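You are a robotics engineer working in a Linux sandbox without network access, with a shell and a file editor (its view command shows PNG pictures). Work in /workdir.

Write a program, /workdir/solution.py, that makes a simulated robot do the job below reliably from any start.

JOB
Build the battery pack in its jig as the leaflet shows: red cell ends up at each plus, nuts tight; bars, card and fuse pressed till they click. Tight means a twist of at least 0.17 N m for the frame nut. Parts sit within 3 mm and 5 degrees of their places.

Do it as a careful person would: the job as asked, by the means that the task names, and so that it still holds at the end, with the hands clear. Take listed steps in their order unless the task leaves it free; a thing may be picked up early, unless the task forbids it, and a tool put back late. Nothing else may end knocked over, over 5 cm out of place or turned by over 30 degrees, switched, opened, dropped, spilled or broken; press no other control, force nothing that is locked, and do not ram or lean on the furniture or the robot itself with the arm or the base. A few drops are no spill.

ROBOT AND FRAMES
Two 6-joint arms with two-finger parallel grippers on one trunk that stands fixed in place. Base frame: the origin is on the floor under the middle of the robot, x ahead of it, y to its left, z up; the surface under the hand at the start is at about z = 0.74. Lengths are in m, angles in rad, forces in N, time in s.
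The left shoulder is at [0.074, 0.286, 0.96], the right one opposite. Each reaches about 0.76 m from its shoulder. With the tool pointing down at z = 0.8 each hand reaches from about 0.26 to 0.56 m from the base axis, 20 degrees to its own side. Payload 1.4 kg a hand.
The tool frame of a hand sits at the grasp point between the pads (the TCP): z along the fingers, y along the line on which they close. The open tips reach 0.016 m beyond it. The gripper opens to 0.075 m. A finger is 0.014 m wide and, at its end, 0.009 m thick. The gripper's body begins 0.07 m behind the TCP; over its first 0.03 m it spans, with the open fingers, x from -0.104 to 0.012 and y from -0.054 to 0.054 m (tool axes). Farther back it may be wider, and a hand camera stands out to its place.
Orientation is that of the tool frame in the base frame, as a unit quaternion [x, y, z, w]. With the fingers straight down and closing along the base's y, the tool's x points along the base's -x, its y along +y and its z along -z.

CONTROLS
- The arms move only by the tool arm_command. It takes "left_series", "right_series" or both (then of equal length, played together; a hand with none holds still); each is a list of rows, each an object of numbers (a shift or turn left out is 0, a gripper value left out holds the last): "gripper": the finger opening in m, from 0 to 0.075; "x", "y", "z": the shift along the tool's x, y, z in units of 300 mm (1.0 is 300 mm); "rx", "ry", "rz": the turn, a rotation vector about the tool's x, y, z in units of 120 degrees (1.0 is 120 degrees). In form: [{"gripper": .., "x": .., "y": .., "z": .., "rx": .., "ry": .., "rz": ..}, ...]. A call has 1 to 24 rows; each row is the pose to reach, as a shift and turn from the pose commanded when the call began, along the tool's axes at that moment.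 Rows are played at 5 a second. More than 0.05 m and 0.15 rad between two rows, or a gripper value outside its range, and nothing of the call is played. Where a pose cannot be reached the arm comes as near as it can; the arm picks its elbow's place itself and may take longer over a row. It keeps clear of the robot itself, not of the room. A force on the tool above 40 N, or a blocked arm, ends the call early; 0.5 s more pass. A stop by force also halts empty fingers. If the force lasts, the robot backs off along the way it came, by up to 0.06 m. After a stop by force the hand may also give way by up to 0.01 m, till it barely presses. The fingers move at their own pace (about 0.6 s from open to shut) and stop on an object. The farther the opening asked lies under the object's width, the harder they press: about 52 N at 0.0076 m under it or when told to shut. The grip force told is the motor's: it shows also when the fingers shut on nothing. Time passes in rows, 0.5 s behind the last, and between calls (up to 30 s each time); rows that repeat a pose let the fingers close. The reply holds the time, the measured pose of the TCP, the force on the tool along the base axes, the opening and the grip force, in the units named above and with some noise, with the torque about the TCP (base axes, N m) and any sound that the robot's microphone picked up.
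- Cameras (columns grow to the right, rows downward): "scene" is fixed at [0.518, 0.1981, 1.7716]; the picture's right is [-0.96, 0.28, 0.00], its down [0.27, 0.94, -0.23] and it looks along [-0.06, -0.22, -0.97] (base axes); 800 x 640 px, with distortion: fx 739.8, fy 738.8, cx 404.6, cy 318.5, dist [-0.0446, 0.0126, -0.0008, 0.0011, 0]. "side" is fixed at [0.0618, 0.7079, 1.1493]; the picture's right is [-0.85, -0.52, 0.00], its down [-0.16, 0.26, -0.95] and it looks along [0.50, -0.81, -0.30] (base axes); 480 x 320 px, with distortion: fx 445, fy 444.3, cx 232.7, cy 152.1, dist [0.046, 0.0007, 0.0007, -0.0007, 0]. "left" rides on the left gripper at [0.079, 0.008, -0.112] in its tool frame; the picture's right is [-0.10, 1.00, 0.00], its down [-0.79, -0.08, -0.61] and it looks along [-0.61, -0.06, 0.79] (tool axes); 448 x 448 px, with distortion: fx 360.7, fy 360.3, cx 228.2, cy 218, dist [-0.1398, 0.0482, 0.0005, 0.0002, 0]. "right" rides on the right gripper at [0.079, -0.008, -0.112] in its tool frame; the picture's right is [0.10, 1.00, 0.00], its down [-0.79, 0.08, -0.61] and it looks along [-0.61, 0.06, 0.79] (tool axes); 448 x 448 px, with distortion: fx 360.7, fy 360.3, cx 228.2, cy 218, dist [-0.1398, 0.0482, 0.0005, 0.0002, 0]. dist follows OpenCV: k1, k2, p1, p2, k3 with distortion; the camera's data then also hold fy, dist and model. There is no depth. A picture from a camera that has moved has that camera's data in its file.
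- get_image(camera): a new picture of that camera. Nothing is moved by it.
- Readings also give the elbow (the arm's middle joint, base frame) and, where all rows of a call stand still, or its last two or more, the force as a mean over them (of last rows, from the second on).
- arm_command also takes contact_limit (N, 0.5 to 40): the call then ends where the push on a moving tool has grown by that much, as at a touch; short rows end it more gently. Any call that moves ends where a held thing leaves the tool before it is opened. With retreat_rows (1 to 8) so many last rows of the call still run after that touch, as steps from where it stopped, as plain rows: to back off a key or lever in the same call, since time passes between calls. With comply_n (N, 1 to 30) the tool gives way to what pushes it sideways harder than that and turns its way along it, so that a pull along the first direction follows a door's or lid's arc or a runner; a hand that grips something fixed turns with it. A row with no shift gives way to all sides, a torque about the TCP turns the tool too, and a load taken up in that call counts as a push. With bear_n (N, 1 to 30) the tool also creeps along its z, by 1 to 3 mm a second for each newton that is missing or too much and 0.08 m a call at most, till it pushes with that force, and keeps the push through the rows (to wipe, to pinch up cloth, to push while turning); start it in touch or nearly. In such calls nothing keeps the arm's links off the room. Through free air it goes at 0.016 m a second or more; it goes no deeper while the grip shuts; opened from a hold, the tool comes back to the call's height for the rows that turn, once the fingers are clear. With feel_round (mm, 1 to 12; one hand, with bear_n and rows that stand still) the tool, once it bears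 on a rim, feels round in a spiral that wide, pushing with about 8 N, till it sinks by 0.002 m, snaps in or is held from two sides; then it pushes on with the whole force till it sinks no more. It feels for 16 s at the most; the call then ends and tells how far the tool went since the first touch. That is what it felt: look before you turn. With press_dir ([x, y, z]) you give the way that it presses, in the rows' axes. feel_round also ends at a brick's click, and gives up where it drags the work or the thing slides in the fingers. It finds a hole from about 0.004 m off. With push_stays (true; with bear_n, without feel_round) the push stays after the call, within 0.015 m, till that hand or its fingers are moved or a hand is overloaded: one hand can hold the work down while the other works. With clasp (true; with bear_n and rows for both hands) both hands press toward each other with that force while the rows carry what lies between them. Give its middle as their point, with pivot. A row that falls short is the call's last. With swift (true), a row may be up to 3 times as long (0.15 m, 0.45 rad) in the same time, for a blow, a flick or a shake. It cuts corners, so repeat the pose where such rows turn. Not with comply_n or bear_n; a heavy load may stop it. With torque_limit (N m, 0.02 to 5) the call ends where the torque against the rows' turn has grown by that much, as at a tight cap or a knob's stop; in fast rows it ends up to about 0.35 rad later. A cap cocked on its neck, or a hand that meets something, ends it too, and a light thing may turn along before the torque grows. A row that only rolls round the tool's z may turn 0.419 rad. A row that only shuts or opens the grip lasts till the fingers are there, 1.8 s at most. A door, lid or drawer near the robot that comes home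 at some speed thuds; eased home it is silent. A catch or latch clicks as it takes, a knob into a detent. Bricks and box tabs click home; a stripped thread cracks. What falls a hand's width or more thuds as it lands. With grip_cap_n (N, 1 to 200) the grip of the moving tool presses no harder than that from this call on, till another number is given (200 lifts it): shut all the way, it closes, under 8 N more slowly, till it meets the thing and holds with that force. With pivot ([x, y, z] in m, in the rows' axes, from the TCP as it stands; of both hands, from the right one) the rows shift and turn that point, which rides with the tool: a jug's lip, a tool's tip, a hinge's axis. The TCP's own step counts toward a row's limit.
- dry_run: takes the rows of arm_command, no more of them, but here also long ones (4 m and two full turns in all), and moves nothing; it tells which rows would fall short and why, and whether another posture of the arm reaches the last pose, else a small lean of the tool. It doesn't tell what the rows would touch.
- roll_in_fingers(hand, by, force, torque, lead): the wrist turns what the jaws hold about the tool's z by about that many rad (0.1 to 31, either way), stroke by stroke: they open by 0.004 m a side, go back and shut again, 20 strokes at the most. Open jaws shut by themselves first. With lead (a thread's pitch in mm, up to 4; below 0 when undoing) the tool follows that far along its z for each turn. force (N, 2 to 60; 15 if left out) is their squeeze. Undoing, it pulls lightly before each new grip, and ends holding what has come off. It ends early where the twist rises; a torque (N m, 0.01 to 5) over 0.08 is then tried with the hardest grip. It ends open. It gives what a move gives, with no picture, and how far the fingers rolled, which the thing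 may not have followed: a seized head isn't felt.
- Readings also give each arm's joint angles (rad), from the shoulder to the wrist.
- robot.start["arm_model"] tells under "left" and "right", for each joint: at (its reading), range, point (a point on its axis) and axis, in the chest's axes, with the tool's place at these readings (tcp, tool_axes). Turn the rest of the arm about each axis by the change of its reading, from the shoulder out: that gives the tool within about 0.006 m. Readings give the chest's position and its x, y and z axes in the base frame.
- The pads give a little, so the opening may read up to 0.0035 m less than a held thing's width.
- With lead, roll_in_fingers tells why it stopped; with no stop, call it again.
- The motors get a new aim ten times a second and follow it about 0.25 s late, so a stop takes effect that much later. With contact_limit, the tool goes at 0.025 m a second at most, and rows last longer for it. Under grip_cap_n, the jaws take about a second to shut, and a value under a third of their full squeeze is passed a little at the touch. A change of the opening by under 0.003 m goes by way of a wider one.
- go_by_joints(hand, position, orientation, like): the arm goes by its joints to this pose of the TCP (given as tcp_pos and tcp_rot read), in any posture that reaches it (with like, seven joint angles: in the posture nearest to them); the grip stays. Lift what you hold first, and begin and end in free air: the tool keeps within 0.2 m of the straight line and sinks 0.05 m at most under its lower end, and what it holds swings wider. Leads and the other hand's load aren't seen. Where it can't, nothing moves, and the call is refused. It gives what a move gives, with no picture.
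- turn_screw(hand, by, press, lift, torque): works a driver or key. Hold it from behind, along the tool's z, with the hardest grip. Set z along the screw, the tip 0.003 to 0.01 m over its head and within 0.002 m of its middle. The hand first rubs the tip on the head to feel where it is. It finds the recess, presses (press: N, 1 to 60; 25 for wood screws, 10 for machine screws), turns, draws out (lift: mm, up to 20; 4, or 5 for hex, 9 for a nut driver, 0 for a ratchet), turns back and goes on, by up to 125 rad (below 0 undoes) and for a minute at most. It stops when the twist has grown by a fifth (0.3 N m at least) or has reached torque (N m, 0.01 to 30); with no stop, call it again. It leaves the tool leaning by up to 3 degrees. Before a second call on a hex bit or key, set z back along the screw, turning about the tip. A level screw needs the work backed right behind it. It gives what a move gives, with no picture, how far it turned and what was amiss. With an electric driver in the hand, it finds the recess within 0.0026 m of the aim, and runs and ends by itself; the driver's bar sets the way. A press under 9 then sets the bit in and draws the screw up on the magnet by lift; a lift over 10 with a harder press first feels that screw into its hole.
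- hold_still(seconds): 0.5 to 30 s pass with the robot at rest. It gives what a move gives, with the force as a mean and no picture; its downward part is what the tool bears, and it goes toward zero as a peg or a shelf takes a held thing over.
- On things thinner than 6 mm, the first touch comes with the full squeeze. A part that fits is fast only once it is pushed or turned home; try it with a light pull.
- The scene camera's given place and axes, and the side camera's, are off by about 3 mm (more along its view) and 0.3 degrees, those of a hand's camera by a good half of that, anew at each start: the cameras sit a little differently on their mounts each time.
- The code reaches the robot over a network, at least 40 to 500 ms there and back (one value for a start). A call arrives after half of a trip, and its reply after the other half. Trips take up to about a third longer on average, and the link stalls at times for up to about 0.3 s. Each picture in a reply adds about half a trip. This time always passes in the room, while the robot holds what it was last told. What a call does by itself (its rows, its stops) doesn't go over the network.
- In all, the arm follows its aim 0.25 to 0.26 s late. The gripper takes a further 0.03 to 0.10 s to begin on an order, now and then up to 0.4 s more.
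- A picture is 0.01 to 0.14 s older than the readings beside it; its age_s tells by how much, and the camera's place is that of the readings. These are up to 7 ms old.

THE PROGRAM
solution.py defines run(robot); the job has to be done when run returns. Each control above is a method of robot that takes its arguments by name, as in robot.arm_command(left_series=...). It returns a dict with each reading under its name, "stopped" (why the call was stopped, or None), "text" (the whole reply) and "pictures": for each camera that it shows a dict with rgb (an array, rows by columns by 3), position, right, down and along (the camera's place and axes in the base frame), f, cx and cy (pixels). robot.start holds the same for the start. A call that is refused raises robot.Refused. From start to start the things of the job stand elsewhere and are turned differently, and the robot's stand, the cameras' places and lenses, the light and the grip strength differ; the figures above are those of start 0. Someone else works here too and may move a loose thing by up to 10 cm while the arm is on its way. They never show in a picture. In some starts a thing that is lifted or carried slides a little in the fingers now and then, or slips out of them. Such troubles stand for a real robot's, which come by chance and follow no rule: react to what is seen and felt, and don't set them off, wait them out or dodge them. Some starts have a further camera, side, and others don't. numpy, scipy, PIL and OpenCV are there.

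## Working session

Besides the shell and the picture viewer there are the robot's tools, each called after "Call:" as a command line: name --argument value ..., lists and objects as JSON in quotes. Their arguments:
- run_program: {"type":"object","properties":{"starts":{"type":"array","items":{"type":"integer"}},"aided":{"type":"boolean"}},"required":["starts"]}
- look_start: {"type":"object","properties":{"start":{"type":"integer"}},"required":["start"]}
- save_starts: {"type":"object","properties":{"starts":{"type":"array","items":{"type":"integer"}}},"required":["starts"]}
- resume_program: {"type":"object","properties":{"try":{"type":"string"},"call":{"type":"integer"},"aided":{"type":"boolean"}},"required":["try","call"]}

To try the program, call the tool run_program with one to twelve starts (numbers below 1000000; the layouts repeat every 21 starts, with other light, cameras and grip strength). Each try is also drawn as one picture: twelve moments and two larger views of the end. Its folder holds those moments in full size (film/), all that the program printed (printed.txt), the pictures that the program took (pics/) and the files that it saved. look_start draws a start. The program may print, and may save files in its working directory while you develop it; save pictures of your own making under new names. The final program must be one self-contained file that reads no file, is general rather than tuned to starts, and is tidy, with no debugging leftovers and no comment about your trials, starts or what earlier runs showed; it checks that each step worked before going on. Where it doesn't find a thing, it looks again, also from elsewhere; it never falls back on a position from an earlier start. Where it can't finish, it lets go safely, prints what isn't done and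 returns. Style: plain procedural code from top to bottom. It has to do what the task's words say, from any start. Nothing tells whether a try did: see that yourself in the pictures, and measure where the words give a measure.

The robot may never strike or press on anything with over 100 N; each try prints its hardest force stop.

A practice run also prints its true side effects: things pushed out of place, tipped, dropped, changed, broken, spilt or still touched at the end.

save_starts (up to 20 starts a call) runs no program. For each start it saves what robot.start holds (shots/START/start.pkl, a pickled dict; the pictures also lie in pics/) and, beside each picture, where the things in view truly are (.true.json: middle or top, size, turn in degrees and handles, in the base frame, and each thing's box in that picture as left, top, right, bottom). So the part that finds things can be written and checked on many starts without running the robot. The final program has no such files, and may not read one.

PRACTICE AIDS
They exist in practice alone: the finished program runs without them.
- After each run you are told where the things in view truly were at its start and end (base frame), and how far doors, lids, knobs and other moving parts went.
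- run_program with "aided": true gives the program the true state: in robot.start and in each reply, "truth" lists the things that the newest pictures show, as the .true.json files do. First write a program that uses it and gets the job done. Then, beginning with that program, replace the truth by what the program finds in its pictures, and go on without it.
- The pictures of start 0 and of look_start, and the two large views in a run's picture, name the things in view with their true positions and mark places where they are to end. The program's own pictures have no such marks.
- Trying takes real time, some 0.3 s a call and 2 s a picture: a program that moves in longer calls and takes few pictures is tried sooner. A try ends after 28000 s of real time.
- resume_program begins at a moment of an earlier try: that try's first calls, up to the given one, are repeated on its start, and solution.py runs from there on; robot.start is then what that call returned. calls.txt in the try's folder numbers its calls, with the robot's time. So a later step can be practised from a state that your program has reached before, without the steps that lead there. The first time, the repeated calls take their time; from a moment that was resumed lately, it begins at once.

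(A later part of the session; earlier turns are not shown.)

```bash
cd /workdir; ls; ls src; wc -l src/*; cat lib.py; cat src/a_geom.py src/col.py src/b_parts.py
```

```text
ba0.py
ba1.py
ba2.py
c1.py
e1.py
e2.py
e3.py
e4.py
e5.py
ex.py
fit.py
g1.py
g2.py
k1.py
k2.py
k3.py
kin.py
lib.py
mod.py
pics
runs
shots
solution.py
src
st.py
start0
t1.py
t2.py
t3.py
t4.py
t5.py
u.py
v
a_geom.py
b_parts.py
c_filter.py
col.py
d_vision.py
e_find.py
f_plan.py
   78 src/a_geom.py
  145 src/b_parts.py
  180 src/c_filter.py
    5 src/col.py
  268 src/d_vision.py
  253 src/e_find.py
  116 src/f_plan.py
 1045 total
import pickle,time,sys,os,glob
def source(parts):
    return ''.join(open(f'/workdir/src/{p}.py').read() for p in parts)
PARTS=['a_geom','col']+sorted(os.path.basename(p)[:-3] for p in glob.glob('/workdir/src/[b-y]_*.py'))
for p in PARTS: exec(compile(open(f'/workdir/src/{p}.py').read(),p+'.py','exec'))
from PIL import Image
np.set_printoptions(linewidth=200,suppress=True,precision=2)
def save(a,p): Image.fromarray(a).save(p)
def grid(ims,n):
    h=max(i.shape[0] for i in ims); w=max(i.shape[1] for i in ims)
    out=np.zeros((h*((len(ims)+n-1)//n),w*n,3),np.uint8)
    for k,i in enumerate(ims): out[(k//n)*h:(k//n)*h+i.shape[0],(k%n)*w:(k%n)*w+i.shape[1]]=i
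    return out
def getviews(run):
    L,s=pickle.load(open(f'/workdir/runs/{run}/log.pkl','rb')); V=[]
    for l in L:
        if 'pic' in l[2]:
            c=dict(l[2]['pic']); c['name']=l[1]['camera']; c['state']=l[2]['state']; V.append(c)
    return V,s
def logged(c):
    for a in world.arms:
        note_pose(a,camera_pose(c)@np.linalg.inv(a.mount) if a.name==c['name'] else read_pose(c['state'],a.name)); a.gap=1000*c['state'][a.name+'_finger_gap']
    return develop(c,world.scene if c['name']=='scene' else [a for a in world.arms if a.name==c['name']][0].camera)
def draw(shot,s=2,extra=()):
    im=cv2.resize(np.uint8(shot.rgb),None,fx=s,fy=s,interpolation=cv2.INTER_CUBIC)
    cs,_=cv2.findContours(cv2.resize(shot.mask,None,fx=s,fy=s),cv2.RETR_LIST,cv2.CHAIN_APPROX_NONE); cv2.drawContours(im,cs,-1,(0,255,255),1)
    pl=placed(known())+list(extra)
    if pl:
        sg=in_sight(shot,where(shot.camera),pl,pl)
        for p in pixels_of(shot,sg.edges[:,:3]): cv2.circle(im,tuple(np.round(((p+.5)*s-.5)*16).astype(int)),9,(255,0,255),-1,cv2.LINE_AA,4)
    return im
def logrun(k): return getviews(f'008_start{k}' if k<12 else f'009_start{k}')
"""Builds the battery pack in its jig, step by step as the leaflet shows.

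Every part has a small edge-and-colour model. One Kalman filter holds the poses of the parts
together with the errors of the arms and cameras, and each picture updates it. A planner picks
the hand and the grasp for each part, by way of the table where one grasp will not do.
Lengths are in mm and angles in rad, unless a name says otherwise.
"""
from types import SimpleNamespace as Record

import cv2
import numpy as np
from scipy.spatial.transform import Rotation

cv2.setNumThreads(1)
DEG = np.pi / 180
world = Record()


class Trouble(Exception):
    """A step did not work out."""


# ---------------------------------------------------------------- poses

def pose(at=(0, 0, 0), turn=(0, 0, 0)):
    matrix = np.eye(4)
    matrix[:3, :3] = cv2.Rodrigues(np.array(turn, float))[0]
    matrix[:3, 3] = at
    return matrix


def pose_of_axes(axes, at):
    u, _, vt = np.linalg.svd(np.transpose(axes))
    matrix = pose(at)
    matrix[:3, :3] = u @ vt
    return matrix


def moved(matrix, step):
    return matrix @ pose(step[:3], step[3:])


def offset(a, b):
    """The shift and turn that lead from pose a to pose b, in a's axes."""
    step = np.linalg.inv(a) @ b
    return np.r_[step[:3, 3], Rotation.from_matrix(step[:3, :3]).as_rotvec()]


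def apply(matrix, points):
    return np.asarray(points) @ matrix[:3, :3].T + matrix[:3, 3]


def adjoint(matrix):
    """Turns a small motion given in this frame into one given in the outer frame."""
    turn = matrix[:3, :3]
    return np.block([[turn, np.cross(matrix[:3, 3], turn.T).T], [np.zeros((3, 3)), turn]])


def raised(matrix, height):
    return pose((0, 0, height)) @ matrix


def pointing_down(at, yaw=0.0, pitch=0.0):
    return pose(at, (0, 0, yaw)) @ pose(turn=(0, np.pi - pitch, 0))


def length(vectors):
    return np.linalg.norm(vectors, axis=-1)


def lattice(*axes):
    return np.stack(np.meshgrid(*axes, indexing="ij"), -1).reshape(-1, len(axes))


def evenly(low, high, step):
    count = max(1, round((high - low) / step))
    return low + (np.arange(count) + 0.5) * (high - low) / count

COLOURS = {"wood": ((0.26, 0.40), 0.08, 0.45), "grey": ((-0.02, -0.13), 0.07, 0.3),
           "green": ((-0.7, 0.05), 0.15, 0.55), "board": ((-0.6, 0.08), 0.15, 0.45), "red": ((1.1, 0.5), 0.16, 0.4), "yellow": ((0.15, 0.8), 0.11, 0.5),
           "blue": ((-0.33, -0.9), 0.16, 0.5), "orange": ((0.5, 0.68), 0.11, 0.55), "brass": ((0.2, 0.65), 0.09, 0.7),
           "silver": ((-0.03, -0.1), 0.07, 0.1)}
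TABLE_RGB = np.float32([108, 125, 118])

# ---------------------------------------------------------------- the parts
# A part is made of boxes and upright rods; x is its depth, y its length, z = 0 its underside.
# Very thin ones are prints and hole rims.

def box(x, y, z, colour=None):
    low, high = np.array([np.sort(s) if np.ndim(s) else (-s, s) for s in (x, y, z)], float).T
    return Record(low=low, high=high, colour=colour, round=False)


def rod(x, y, radius, z, colour=None):
    solid = box((x - radius, x + radius), (y - radius, y + radius), z, colour)
    solid.round = True
    return solid


def skin(level):
    return level - 0.1, level + 0.1


def screws(x, y, level):
    return [rod(a * x, b * y, 2.6, skin(level)) for a in BOTH for b in BOTH]


def bar(half, colour):
    return [box(7.85, half, (6.3, 15.5), colour), box(3.5, half - 5, (0, 6.3), "hidden")]


def cell(*top):
    return [rod(0, 0, 8.9, (0, 63.8), "green"), *top]


BOTH = (-1, 1)
ROW = 12.4
POCKETS = [77 - 22 * i for i in range(8)]
POSTS = (106.5, -106.5)
RACK_HOLES = [(a * 27.3, y) for a in BOTH for y in (-75, -25, 25, 75)]
SOLIDS = {
    "jig": [box(44.3, 143.3, (0, 10.5), "wood"), *screws(38.5, 137.7, 10.5)]
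    + [box(37.2, (b * 122.5, b * 130.4), (10.5, 17.3), "wood") for b in BOTH]
    + [box((a * 29.3, a * 37.2), (b * 85, b * 122.5), (10.5, 17.3), "wood") for a in BOTH for b in BOTH],
    "cell rack": [box(49.7, 99.4, (0, 21.4), "wood"), *screws(44.7, 93.4, 21.4)]
    + [rod(x, y, 10.6, skin(21.4)) for x, y in RACK_HOLES],
    "card rack": [box(49.6, 39.7, (0, 16.5), "wood"), *screws(44.6, 33.7, 16.5)]
    + [box((27.3, 31.1), (b * 3.0, b * 12.6), skin(16.5)) for b in BOTH] + [box((-26.9, -23.1), 31.4, skin(16.5))],
    "holder": [box(27.8, 120.5, (0, 17.4), "grey"), box((-20.7, -17.7), (-64.9, -3.7), skin(17.4))]
    + [box((-20.6, -17.8), (y - 4.3, y + 4.3), skin(17.4)) for y in (41.5, 57.4)]
    + [rod(ROW, y, 9.4, skin(17.4)) for y in POCKETS]
    + [rod(ROW, y, 6.3, (17.4, 60), "grey") for y in POSTS]
    + [rod(ROW, y, 2.9, (60, 86.8)) for y in POSTS],
    "frame": [box(15.1, 120.2, (0, 12.15), "grey")]
    + [rod(0, y, 4.8, skin(12.15)) for y in POCKETS] + [rod(0, y, 3.6, skin(12.15)) for y in POSTS]
    + [box((a * 10.7, a * 15.2), y, skin(12.15), colour) for a in BOTH
       for y, colour in (((46, 86), "red"), (42, "yellow"), ((-86, -46), "blue"))]
    + [box(skin(a * 15.1), y, (0, 12.15), colour) for a in BOTH
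       for y, colour in (((46, 86), "red"), (42, "yellow"), ((-86, -46), "blue"))],
    "plus cell": cell(rod(0, 0, 7.8, skin(63.8), "red"), rod(0, 0, 3.2, skin(63.9)),
                      rod(0, 0, 8.95, (57.0, 62.0), "red")),
    "minus cell": cell(rod(0, 0, 7.5, skin(63.8), "silver")),
    "nut": [rod(0, 0, 11.4, (0, 15.1), "brass"), rod(0, 0, 3.8, skin(15.1))],
    "blue bar": bar(19.5, "blue"),
    "yellow bar": bar(42, "yellow"),
    "red bar": bar(19.5, "red"),
    "card": [box(0.8, 29.6, (0, 38.0), "board"), box((0.8, 3.3), 27.0, (16.0, 36.5), "silver")]
    + [box((-2.6, -0.8), (b * low, b * high), (18.5, 28.5)) for b in BOTH for low, high in ((3.7, 11.8), (16.1, 24.2))],
    "fuse": [box(3.9, 14.15, (10.8, 30.2), "orange")]
    + [box(0.45, (b * 4.6, b * 11.3), (0, 10.8), "silver") for b in BOTH],
}


def is_print(solid):
    return min(solid.high - solid.low) < 0.5


def outline_of(solid):
    """The corners of a solid's cross-section."""
    middle, half = (solid.high + solid.low)[:2] / 2, (solid.high - solid.low)[:2] / 2
    if not solid.round:
        return middle + half * np.array([(-1, -1), (1, -1), (1, 1), (-1, 1)])
    angles = np.arange(24) * np.pi / 12
    return middle + 1.005 * half * np.c_[np.cos(angles), np.sin(angles)]


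def is_inside(solid, points, margin):
    away = np.abs(points - (solid.high + solid.low) / 2) / ((solid.high - solid.low) / 2 + margin)
    return (away.max(1) < 1) & ((length(away[:, :2]) < 1) | (not solid.round))


def edges_of(solid, step):
    """Rows of point, direction times length, the two face normals, and 1 if it is only a contour."""
    rows, up = [], np.array([0, 0, 1.0])
    size = solid.high - solid.low
    ring = np.c_[outline_of(solid), np.zeros(24 if solid.round else 4)]
    sides = np.roll(ring, -1, 0) - ring
    normals = np.cross(sides, up) / length(sides)[:, None]

    def line(start, along, face, other, contour=0):
        parts = evenly(0, 1, step / length(along))
        rows.extend(np.r_[start + part * along, along / len(parts), face, other, contour] for part in parts)

    for i, (corner, side) in enumerate(zip(ring, sides)):
        if length(side) > 1 or solid.round:
            line(corner + solid.high[2] * up, side, up, normals[i])
            if size[2] > 1:
                line(corner + solid.low[2] * up, side, -up, normals[i])
        if size[2] > 1:
            line(corner + solid.low[2] * up, size[2] * up, normals[i - 1], normals[i], solid.round)
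    return np.array(rows)


def faces_of(solid, step):
    """Rows of point and normal, spread over the surface."""
    rows = []
    for axis in (2,) if solid.round else (0, 1, 2):
        for sign, level in ((-1, solid.low[axis]), (1, solid.high[axis])):
            spans = [[level] if k == axis else evenly(solid.low[k], solid.high[k], step) for k in range(3)]
            rows += [np.r_[point, sign * np.eye(3)[axis]] for point in lattice(*spans)]
    if solid.round and not is_print(solid):
        ring = outline_of(solid)[::2]
        normals = (ring - ring.mean(0)) / length(ring - ring.mean(0))[:, None]
        rows += [np.r_[point, z, normal, 0] for point, normal in zip(0.99 * ring + 0.01 * ring.mean(0), normals)
                 for z in evenly(solid.low[2], solid.high[2], step)]
    rows = np.array(rows)
    return rows[is_inside(solid, rows[:, :3], 0.01)]


def shape_of(solids):
    corners = [np.array([(*xy, z) for xy in outline_of(s) for z in (s.low[2], s.high[2])]) for s in solids]
    low, high = np.vstack(corners).min(0), np.vstack(corners).max(0)
    step = 2 if length(high - low) < 100 else 3.5
    probes, colours = [], []
    for solid in solids:
        if solid.colour in COLOURS:
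            rows = faces_of(solid, step)
            for other in solids:
                if other is not solid:
                    rows = rows[~is_inside(other, rows[:, :3] + 0.05 * rows[:, 3:], 0)]
            probes.append(rows)
            colours += [list(COLOURS).index(solid.colour)] * len(rows)
    return Record(edges=np.vstack([edges_of(s, step) for s in solids if s.colour != "hidden"]),
                  probes=np.vstack(probes), colours=np.array(colours),
                  solids=[s for s in solids if not is_print(s)],
                  corners=[c for c, s in zip(corners, solids) if not is_print(s)],
                  middle=(low + high) / 2, radius=length(high - low) / 2)
```

```bash
cd /workdir; cat src/c_filter.py src/d_vision.py
```

```text
# ---------------------------------------------------------------- the arms

# Cross-sections of a finger in the tool frame: its far edge x, its thickness, and z.
FINGER = [(-4.6, 2.5, 15.3), (-17.8, 5.2, 0.7), (-29, 7.4, -12.3), (-55, 18.7, -39.5), (-94, 25, -55), (-94, 28, -63)]
FINGER_BACK = 6.4
FINGER_OUTLINE = np.array([(-41.1, 1.7, -25.2), (-17.8, 0.1, 0.7), (-4.6, 0.1, 15.2), (5.3, 0.2, 15.4),
                           (6.5, 2.4, 14.8), (6.1, 3.7, 9.5), (6.3, 7.4, -12.3), (6.5, 18.7, -39.5)])


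def hand_blocks(gap):
    """The fingers, body, motor, boom and camera of a hand, each as eight corners in the tool frame."""
    blocks = []
    for side in BOTH:
        cuts = [lattice([z], (x, FINGER_BACK), side * (gap / 2 + np.array([0, thick]))) for x, thick, z in FINGER]
        blocks += [np.roll(np.vstack(pair), -1, 1) for pair in zip(cuts, cuts[1:])]
    camera = apply(pose((79, 0, -112), (0, -0.66, 0)), lattice((-12, 12), (-21, 21), (-23, 0)))
    return blocks + [lattice((-98, 8), (-54, 54), (-100, -63)), lattice((-76, -10), (-33, 33), (-205, -100)),
                     lattice((-10, 79), (-14, 14), (-129, -115)), camera]


def chain(arm, joints):
    """The tool's pose at these joint angles, and the motion that each joint gives it."""
    link, motions = np.eye(4), []
    for axis, point, angle in zip(arm.axes, arm.points, joints - arm.at):
        along = link[:3, :3] @ axis
        motions.append(np.r_[np.cross(apply(link, point), along), along])
        link = link @ pose(point, axis * angle) @ pose(-point)
    return link @ arm.tool, np.transpose(motions)


def bends(arm, tools):
    """The angles between the links that bring the tool to each of these poses."""
    shoulder, upper, fore, neck = arm.links
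    x, y, height = np.moveaxis(tools[..., :3, :3] @ arm.wrist + tools[..., :3, 3] - arm.foot, -1, 0)
    swing = np.arctan2(y, x)
    cos, sin = np.cos(swing)[..., None], np.sin(swing)[..., None]
    outward = cos * tools[..., 0, :3] + sin * tools[..., 1, :3]
    sideways = cos * tools[..., 1, :3] - sin * tools[..., 0, :3]
    lean = np.arctan2(outward[..., 2], -tools[..., 2, 2])
    hinge = np.cos(lean)[..., None] * outward + np.sin(lean)[..., None] * tools[..., 2, :3]
    out, up = np.hypot(x, y) - shoulder - neck * np.sin(lean), height + neck * np.cos(lean)
    elbow = np.arccos(np.clip((out ** 2 + up ** 2 - upper ** 2 - fore ** 2) / (2 * upper * fore), -1, 1))
    lift = np.arctan2(out, up) - np.arctan2(fore * np.sin(elbow), upper + fore * np.cos(elbow))
    return np.stack([swing, lift, elbow, np.pi - lean - lift - elbow, np.arcsin(np.clip(sideways[..., 2], -1, 1)),
                     np.arctan2(hinge[..., 1], -hinge[..., 0])], -1)


def joints_for(arm, tools):
    return arm.at + arm.signs * (bends(arm, tools) - arm.bends)


def read_pose(reply, name):
    return pose(1000 * np.array(reply[name + "_tcp_pos"]), Rotation.from_quat(reply[name + "_tcp_rot"]).as_rotvec())


def camera_pose(picture):
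    return pose_of_axes([picture["right"], picture["down"], picture["along"]], 1000 * np.array(picture["position"]))


def add_arm(name, side, start):
    model = start["arm_model"][name]
    used = [i for i, axis in enumerate(model["axis"]) if any(axis)]
    chest = pose_of_axes(start["chest axes"], 1000 * np.array(start["chest position"]))
    axes = np.array(model["axis"])[used] @ chest[:3, :3].T
    points = apply(chest, 1000 * np.array(model["point"])[used])
    tool = chest @ pose_of_axes(model["tool_axes"], 1000 * np.array(model["tcp"]))
    wrist = points[5] + axes[5] * ((points[4] - points[5]) @ axes[5])
    arm = Record(name=name, kind="arm", side=side, axes=axes / length(axes)[:, None], points=points, tool=tool,
                 at=np.array(model["at"])[used], limits=np.array(model["range"])[used].T,
                 foot=np.r_[points[0, :2], points[1, 2]], wrist=apply(np.linalg.inv(tool), wrist),
                 links=(length((points[1] - points[0])[:2]), *length(np.diff([*points[1:4], wrist], axis=0))),
                 read=read_pose(start, name), gap=1000 * start[name + "_finger_gap"], slot=new_slot(18), held=None)
    arm.bends = bends(arm, tool)
    arm.signs = np.sign([(bends(arm, chain(arm, arm.at + 0.01 * e)[0]) - arm.bends) @ e for e in np.eye(6)])
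    usual = pointing_down((400, side * 100, 820))
    arm.usual = joints_for(arm, usual)
    world.spread[arm.slot, arm.slot] = np.diag(np.repeat([0.045, 0.012, PLAY], 6) ** 2)
    arm.base = add_node(None, pose(arm.foot), [25] * 3 + [0.02] * 3)
    arm.mount = np.linalg.inv(arm.read) @ camera_pose(start["pictures"][name])
    arm.camera = add_node(arm, arm.mount, [2] * 3 + [0.004] * 3, balance=None)
    slope = (np.linalg.inv(adjoint(usual)) @ locate_hand(arm, usual)[1])[:3]
    correct(slope, np.zeros(3), 8.0 ** 2 * np.eye(3), 1e3 * np.eye(3))
    return arm


# ---------------------------------------------------------------- the filter
# A node is a pose on a parent: the table, a hand or another part. An arm has an offset, a gain
# and some play at each joint, which tell where its hand truly is when it is read somewhere.

STATES = 192
PLAY = 0.003


def new_slot(size):
    world.used += size
    return slice(world.used - size, world.used)


def add_node(parent, local, doubt, kind="node", **fields):
    node = Record(slot=new_slot(6), kind=kind, **fields)
    world.nodes.append(node)
    settle(node, parent, local, doubt)
    return node


def settle(node, parent, local, doubt, about=None):
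    """Puts a node on a parent anew, forgetting what was known of it."""
    node.parent, node.local = parent, local
    world.spread[node.slot] = world.spread[:, node.slot] = 0
    loosen(node, doubt, about)


def loosen(node, doubt, about=None):
    """Adds doubt along and round the parent's axes, about a point that is given in them."""
    if about is None:
        about = apply(node.local, node.shape.middle if hasattr(node, "shape") else np.zeros(3))
    root = adjoint(np.linalg.inv(node.local) @ pose(about)) * doubt
    world.spread[node.slot, node.slot] += root @ root.T


def locate_hand(arm, read):
    joints = joints_for(arm, read)
    zero, gain, play = world.state[arm.slot].reshape(3, 6)
    tool, motions = chain(arm, joints + zero + gain * (joints - arm.usual) + play)
    base, slope = locate(arm.base)
    base = base @ pose(-arm.foot)
    slope[:, arm.slot] = adjoint(base) @ np.hstack([motions, motions * (joints - arm.usual), motions])
    return base @ tool, slope


def locate(node):
    """A node's pose in the base frame, and how it moves with the filter's states."""
    if node is None:
        return np.eye(4), np.zeros((6, STATES))
    if node.kind == "arm":
        return locate_hand(node, node.read)
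    place, slope = locate(node.parent)
    place = place @ node.local
    slope[:, node.slot] += adjoint(place)
    return place, slope


def where(node):
    return locate(node)[0]


def joints_to_reach(arm, targets):
    """The joint angles that the arm reads when its hand is truly at each of these poses."""
    zero, gain, play = world.state[arm.slot].reshape(3, 6)
    joints = joints_for(arm, pose(arm.foot) @ np.linalg.inv(arm.base.local) @ targets)
    return (joints - zero - play + gain * arm.usual) / (1 + gain)


def reading_for(arm, target):
    return chain(arm, joints_to_reach(arm, target))[0]


def note_pose(arm, read):
    """Takes a new reading. The play in the joints is the less known the farther they have moved."""
    keep = np.exp(-np.abs(joints_for(arm, read) - joints_for(arm, arm.read)).max() / 0.25)
    play = slice(arm.slot.stop - 6, arm.slot.stop)
    world.state[play] *= keep
    world.spread[play] *= keep
    world.spread[:, play] *= keep
    world.spread[play, play] += (1 - keep ** 2) * PLAY ** 2 * np.eye(6)
    arm.read = read


def correct(slope, found, floor, weight):
    """Takes in a best fit that was found with the prior slope . spread . slope' + floor and this information."""
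    link = world.spread @ slope.T
    prior = slope @ link + floor
    world.state += link @ np.linalg.solve(prior, found)
    world.spread -= link @ np.linalg.solve(np.eye(len(found)) + weight @ prior, weight) @ link.T
    world.spread = (world.spread + world.spread.T) / 2
    for node in world.nodes:
        node.local = moved(node.local, world.state[node.slot])
        world.state[node.slot] = 0


# ---------------------------------------------------------------- pictures

def project(shot, points):
    """Pixels of points that are given in the camera's axes."""
    depth = np.maximum(points[..., 2], 5)
    x, y = points[..., 0] / depth, points[..., 1] / depth
    k1, k2, p1, p2, k3 = shot.dist
    r2 = np.minimum(x * x + y * y, 1.5)
    scale = 1 + r2 * (k1 + r2 * (k2 + r2 * k3))
    bent = [x * scale + 2 * p1 * x * y + p2 * (r2 + 2 * x * x), y * scale + p1 * (r2 + 2 * y * y) + 2 * p2 * x * y]
    return np.stack(bent, -1) * shot.focus + shot.centre


def pixels_of(shot, points):
    return project(shot, apply(np.linalg.inv(where(shot.camera)), points))


def sample(image, pixels, outside=0):
    """The image at a grid of pixels (rows by columns by 2)."""
    return cv2.remap(image, np.float32(pixels), None, cv2.INTER_LINEAR, borderValue=(outside,) * 4)


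def blur(image, width):
    return cv2.GaussianBlur(image, (0, 0), width)


def fill(mask, pixels, value=1):
    cv2.fillConvexPoly(mask, cv2.convexHull(np.int32(np.round(np.clip(pixels, -9999, 9999)))), value)


def tint_of(rgb):
    """Red against green, and yellow against blue, whatever the brightness."""
    red, green, blue = np.moveaxis(rgb, -1, 0)
    return np.stack([red - green, (red + green) / 2 - blue], -1) / (rgb.mean(-1, keepdims=True) + 12)


def likeness(tint, colour):
    """From 0 to 1: how like a colour these tints are. Glare may have washed it out."""
    middle, width, palest = COLOURS[colour]
    middle = np.float32(middle)
    strength = np.clip(tint @ middle / (middle @ middle), palest, 1.25)[..., None]
    return np.exp(-0.5 * ((tint - strength * middle) ** 2).sum(-1) / width ** 2)


def gradients(rgb):
    smooth = blur(rgb, 0.6)
    return [cv2.Sobel(smooth, cv2.CV_32F, dx, 1 - dx, ksize=1) / 2 for dx in (1, 0)]


def edge_field(rgb):
    """Each pixel's edge as a vector at twice its angle, near 1 long where it is clear."""
    gx, gy = gradients(rgb)
    xx, yy, xy = (gx * gx).sum(2), (gy * gy).sum(2), (gx * gy).sum(2)
    faint = (0.05 * blur(rgb.mean(2), 2) + 3) ** 2
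    return np.dstack([xx - yy, 2 * xy]) / (xx + yy + faint)[..., None]


def robot_mask(shot):
    """Where the robot hides the view."""
    mask = np.zeros(shot.rgb.shape[:2], np.uint8)
    for arm in world.arms:
        if shot.camera is arm.camera:
            for block in hand_blocks(arm.gap)[:-3]:
                fill(mask, project(shot, apply(np.linalg.inv(arm.camera.local), block)))
        elif shot.camera is world.scene:
            hand, joints = where(arm), bends(arm, arm.read)
            for block in hand_blocks(arm.gap):
                fill(mask, pixels_of(shot, apply(hand, block + 8 * np.sign(block - block.mean(0)))))
            leans = np.cumsum(np.r_[0, joints[1:4]]) + (np.pi / 2, 0, 0, 0)
            links = np.c_[np.outer(np.sin(leans), (np.cos(joints[0]), np.sin(joints[0]))), np.cos(leans)]
            knots = arm.foot + np.cumsum(links * np.array(arm.links)[:, None], 0)
            for ends in zip(knots, knots[1:]):
                fill(mask, pixels_of(shot, np.vstack([end + 50 * lattice(BOTH, BOTH, BOTH) for end in ends])))
    return cv2.dilate(mask, np.ones((7, 7), np.uint8))


def white_balance(shot):
    """The gains that give the table, which is the greenest of the wide surfaces, its usual colour."""
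    pixels = pixels_of(shot, lattice(np.arange(330, 630, 5), np.arange(-300, 300, 5), [table_level()]))[None]
    colours = sample(blur(shot.rgb, 1), pixels)[sample(shot.mask, pixels, 1) == 0]
    redness = tint_of(colours)[:, 0]
    gains = TABLE_RGB / np.median(colours[redness <= np.percentile(redness, 30)], 0)
    return np.float32(gains / gains.mean())


def develop(picture, camera):
    """Works out from a picture all that the fits need."""
    rgb = np.float32(picture["rgb"])
    shot = Record(camera=camera, rgb=rgb, dist=picture.get("dist", np.zeros(5)), gradients=gradients(rgb),
                  focus=np.array([picture["f"], picture.get("fy", picture["f"])]),
                  centre=np.array([picture["cx"], picture["cy"]]), field=edge_field(rgb), likeness={})
    shot.mask = robot_mask(shot)
    if camera.balance is None:
        camera.balance = white_balance(shot)
    shot.tint = tint_of(blur(rgb, 0.7) * camera.balance)
    shot.glare = blur(np.float32(np.sort(rgb, 2)[..., 1] > 235), 0.7)
    return shot


def colour_map(shot, index):
    if index not in shot.likeness:
        shot.likeness[index] = np.maximum(likeness(shot.tint, list(COLOURS)[index]), 0.5 * shot.glare)
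    return shot.likeness[index]


# ---------------------------------------------------------------- fitting parts to a picture

def is_hidden(eye, points, blockers):
    """Which points lie behind a solid of one of these (shape, pose) pairs."""
    hidden = np.zeros(len(points), bool)
    rays = (points - eye) / length(points - eye)[:, None]
    for shape, place in blockers:
        middle = apply(place, shape.middle) - eye
        near = np.flatnonzero(middle @ middle - (rays @ middle) ** 2 < shape.radius ** 2)
        if not len(near):
            continue
        start = apply(np.linalg.inv(place), eye)
        ray = (points[near] - eye) @ place[:3, :3] + 1e-9
        for solid in shape.solids:
            a, b = (solid.low + 0.3 - start) / ray, (solid.high - 0.3 - start) / ray
            enter, leave = np.minimum(a, b).max(1), np.maximum(a, b).min(1)
            if solid.round:
                away, radius = start[:2] - (solid.low + solid.high)[:2] / 2, (solid.high - solid.low)[0] / 2 - 0.3
                square, dot = (ray[:, :2] ** 2).sum(1), ray[:, :2] @ away
                half = np.sqrt(np.maximum(dot ** 2 - square * (away @ away - radius ** 2), 0))
                enter, leave = np.maximum(enter, (-dot - half) / square), np.minimum(leave, (half - dot) / square)
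            hidden[near] |= np.maximum(enter, 0) < np.minimum(leave, 1)
    return hidden


def facing_edges(shape, place, eye):
    """The edge samples of a shape that face the eye, as rows of point and direction."""
    toward = apply(np.linalg.inv(place), eye) - shape.edges[:, :3]
    a, b = ((toward * shape.edges[:, k:k + 3]).sum(1) > 0 for k in (6, 9))
    rows = shape.edges[np.where(shape.edges[:, 12] > 0, a != b, a | b)]
    return np.c_[apply(place, rows[:, :3]), rows[:, 3:6] @ place[:3, :3].T]


def in_sight(shot, camera, subjects, blockers):
    """The edge samples and colour probes of these (shape, pose) pairs that a camera at this pose sees."""
    edges, probes, colours, eye = [], [], [], camera[:3, 3]
    for shape, place in subjects:
        edges.append(facing_edges(shape, place, eye))
        toward = apply(np.linalg.inv(place), eye) - shape.probes[:, :3]
        facing = np.flatnonzero((toward * shape.probes[:, 3:]).sum(1) > 0.4 * length(toward))
        facing = facing[np.random.default_rng(0).permutation(len(facing))[:150]]
        probes.append(apply(place, shape.probes[facing, :3]))
        colours.append(shape.colours[facing])
    edges, probes, colours = np.vstack(edges), np.vstack(probes), np.concatenate(colours)
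    points = np.vstack([edges[:, :3], probes])
    local = apply(np.linalg.inv(camera), points)
    pixels = project(shot, local)
    seen = (length(local[:, :2]) < 1.1 * local[:, 2]) & (sample(shot.mask, pixels[None], 1)[0] == 0)
    seen &= ((pixels > 4) & (pixels < np.array(shot.mask.shape[::-1]) - 5)).all(1)
    seen[seen] = ~is_hidden(eye, points[seen], blockers)
    on_edge, on_face = seen[:len(edges)], seen[len(edges):]
    return Record(edges=edges[on_edge], probes=probes[on_face], colours=colours[on_face], share=on_edge.mean())


def flow(shot, view, points):
    """The pixels of points, and how they move with a small motion of the frame they are given in."""
    pixels = project(shot, apply(view, points))
    shifts = np.stack([project(shot, apply(view, points + 0.01 * e)) - pixels for e in np.eye(3)], -1) / 0.01
    return pixels, np.concatenate([shifts, np.cross(points[:, None], shifts)], -1)


def edge_flow(shot, view, edges):
    """As flow, with each sample's normal and length in the picture."""
    pixels, slopes = flow(shot, view, edges[:, :3])
    along = np.einsum("nij,nj->ni", slopes[..., :3], edges[:, 3:])
    size = length(along) + 1e-9
    return pixels, slopes, along[:, ::-1] * (1, -1) / size[:, None], size


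def rough_search(shot, view, sight, prior):
    """The motion within the prior that best lays the model over the picture's edges and colours."""
    pixels, slopes, normals, size = edge_flow(shot, view, sight.edges[::len(sight.edges) // 250 + 1])
    doubled = np.float32(np.c_[normals[:, 0] ** 2 - normals[:, 1] ** 2, 2 * normals.prod(1)] * size[:, None] / size.sum())
    every = len(sight.probes) // 80 + 1
    spots, spot_slopes = flow(shot, view, sight.probes[::every])
    colours = sight.colours[::every]
    root = np.linalg.cholesky(prior)
    _, widths, modes = np.linalg.svd((slopes @ root).reshape(-1, 6) / np.sqrt(len(pixels)), full_matrices=False)
    modes, best, reach = root @ modes.T / widths, np.zeros(6), 3 * widths
    while reach[0] > 1.6:
        step = 1.5
        while np.prod(2 * (reach // step) + 1) > 5000:
            step *= 1.15
        tries = best + lattice(*[np.arange(-n, n + 1) * step for n in reach // step])
        motions = np.float32(tries @ modes.T)
        moved_pixels = (motions @ np.float32(slopes).reshape(-1, 6).T).reshape(len(tries), -1, 2) + np.float32(pixels)
        score = sample(blur(shot.field, 0.5 * step), moved_pixels).reshape(len(tries), -1) @ doubled.ravel()
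        score *= max(1, step / 2.5)
        for colour in set(colours):
            moved_spots = spots[colours == colour] + np.einsum("nij,tj->tni", spot_slopes[colours == colour], motions)
            score += 0.5 * sample(colour_map(shot, colour), moved_spots).sum(1) / len(spots)
        best = tries[np.argmax(score - 0.006 * ((tries / widths) ** 2).sum(1))]
        reach = np.minimum(reach, step if step > 1.5 else 0)
    return modes @ best


def nearest_edges(shot, pixels, normals, reach):
    """How far along its normal each sample finds an edge in the picture, and how clear that is (0 to 1)."""
    steps = np.arange(-reach - 0.5, reach + 0.6, 0.5)
    line = pixels[:, None] + normals[:, None] * steps[:, None]
    aside = (normals[:, ::-1] * (1, -1))[:, None]
    gx, gy = (sum(sample(image, line + k * aside) for k in (-1, 0, 1)) / 3 for image in shot.gradients)
    nx, ny = normals.T[:, :, None, None]
    across, along = length(gx * nx + gy * ny), length(gx * ny - gy * nx)
    faint = 0.02 * sample(shot.rgb, line).mean((1, 2))[:, None] + 2
    inner = across[:, 1:-1]
    peak = (inner >= across[:, :-2]) & (inner > across[:, 2:]) & (inner > faint) & (inner > 1.5 * along[:, 1:-1])
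    merit = peak * np.sqrt(np.minimum(inner, 30)) * np.exp(-(steps[1:-1] / reach) ** 2)
    best = merit.argmax(1) + 1
    a, b, c = (across[np.arange(len(pixels)), best + k] for k in (-1, 0, 1))
    clarity = (merit.max(1) > 0) * np.minimum(0.4 * b / faint[:, 0], 1)
    return steps[best] + 0.25 * (a - c) / np.minimum(a - 2 * b + c, -1e-6), clarity


def fine_search(shot, view, edges, prior, motion):
    """Draws the model's edges onto the picture's: the motion, its information and the share that fits."""
    stiffness = np.linalg.inv(prior)
    for reach in (3, 2.5, 2):
        pixels, slopes, normals, size = edge_flow(shot, moved(view, motion), edges)
        misses, found = nearest_edges(shot, pixels, normals, reach)
        rows, worth, step = np.einsum("ni,nij->nj", normals, slopes), np.minimum(size, 6) / 3, np.zeros(6)
        for _ in range(4):
            weights = worth * found / (1 + ((misses - rows @ step) * 2.5 / reach) ** 2) ** 2
            weight = rows.T @ (rows * weights[:, None])
            step = np.linalg.solve(weight + stiffness, rows.T @ (weights * misses) - stiffness @ motion)
        motion = motion + step
    return motion, weight, np.average(found * (np.abs(misses - rows @ step) < 1), weights=worth)


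def fit(shot, subjects, blockers, prior):
    """Fits (shape, pose) pairs to a picture as one body. The motion is given in the first one's frame."""
    into = np.linalg.inv(subjects[0][1])
    subjects, blockers = ([(shape, into @ place) for shape, place in pairs] for pairs in (subjects, blockers))
    camera = into @ where(shot.camera)
    view = np.linalg.inv(camera)
    sight = in_sight(shot, camera, subjects, subjects + blockers)
    if len(sight.edges) < 15:
        return None
    motion = rough_search(shot, view, sight, prior)
    sight = in_sight(shot, np.linalg.inv(moved(view, motion)), subjects, subjects + blockers)
    if len(sight.edges) < 15 or len(sight.probes) < 4:
        return None
    motion, weight, support = fine_search(shot, view, sight.edges, prior, motion)
    spots = project(shot, apply(moved(view, motion), sight.probes))[None]
    colour = np.mean([sample(colour_map(shot, k), spots[:, sight.colours == k]).mean() for k in set(sight.colours)])
    return Record(motion=motion, weight=weight, support=support, colour=colour, share=sight.share,
                  quality=support + 0.6 * colour)


def relative_slope(node, camera):
    """How a node moves against the camera, in its own axes, with the filter's states."""
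    place, slope = locate(node)
    return np.linalg.inv(adjoint(place)) @ (slope - locate(camera)[1])


def known(*left_out):
    return [thing for thing in world.things if thing.found and not any(thing is other for other in left_out)]


def placed(things):
    return [(thing.shape, where(thing)) for thing in things]
```

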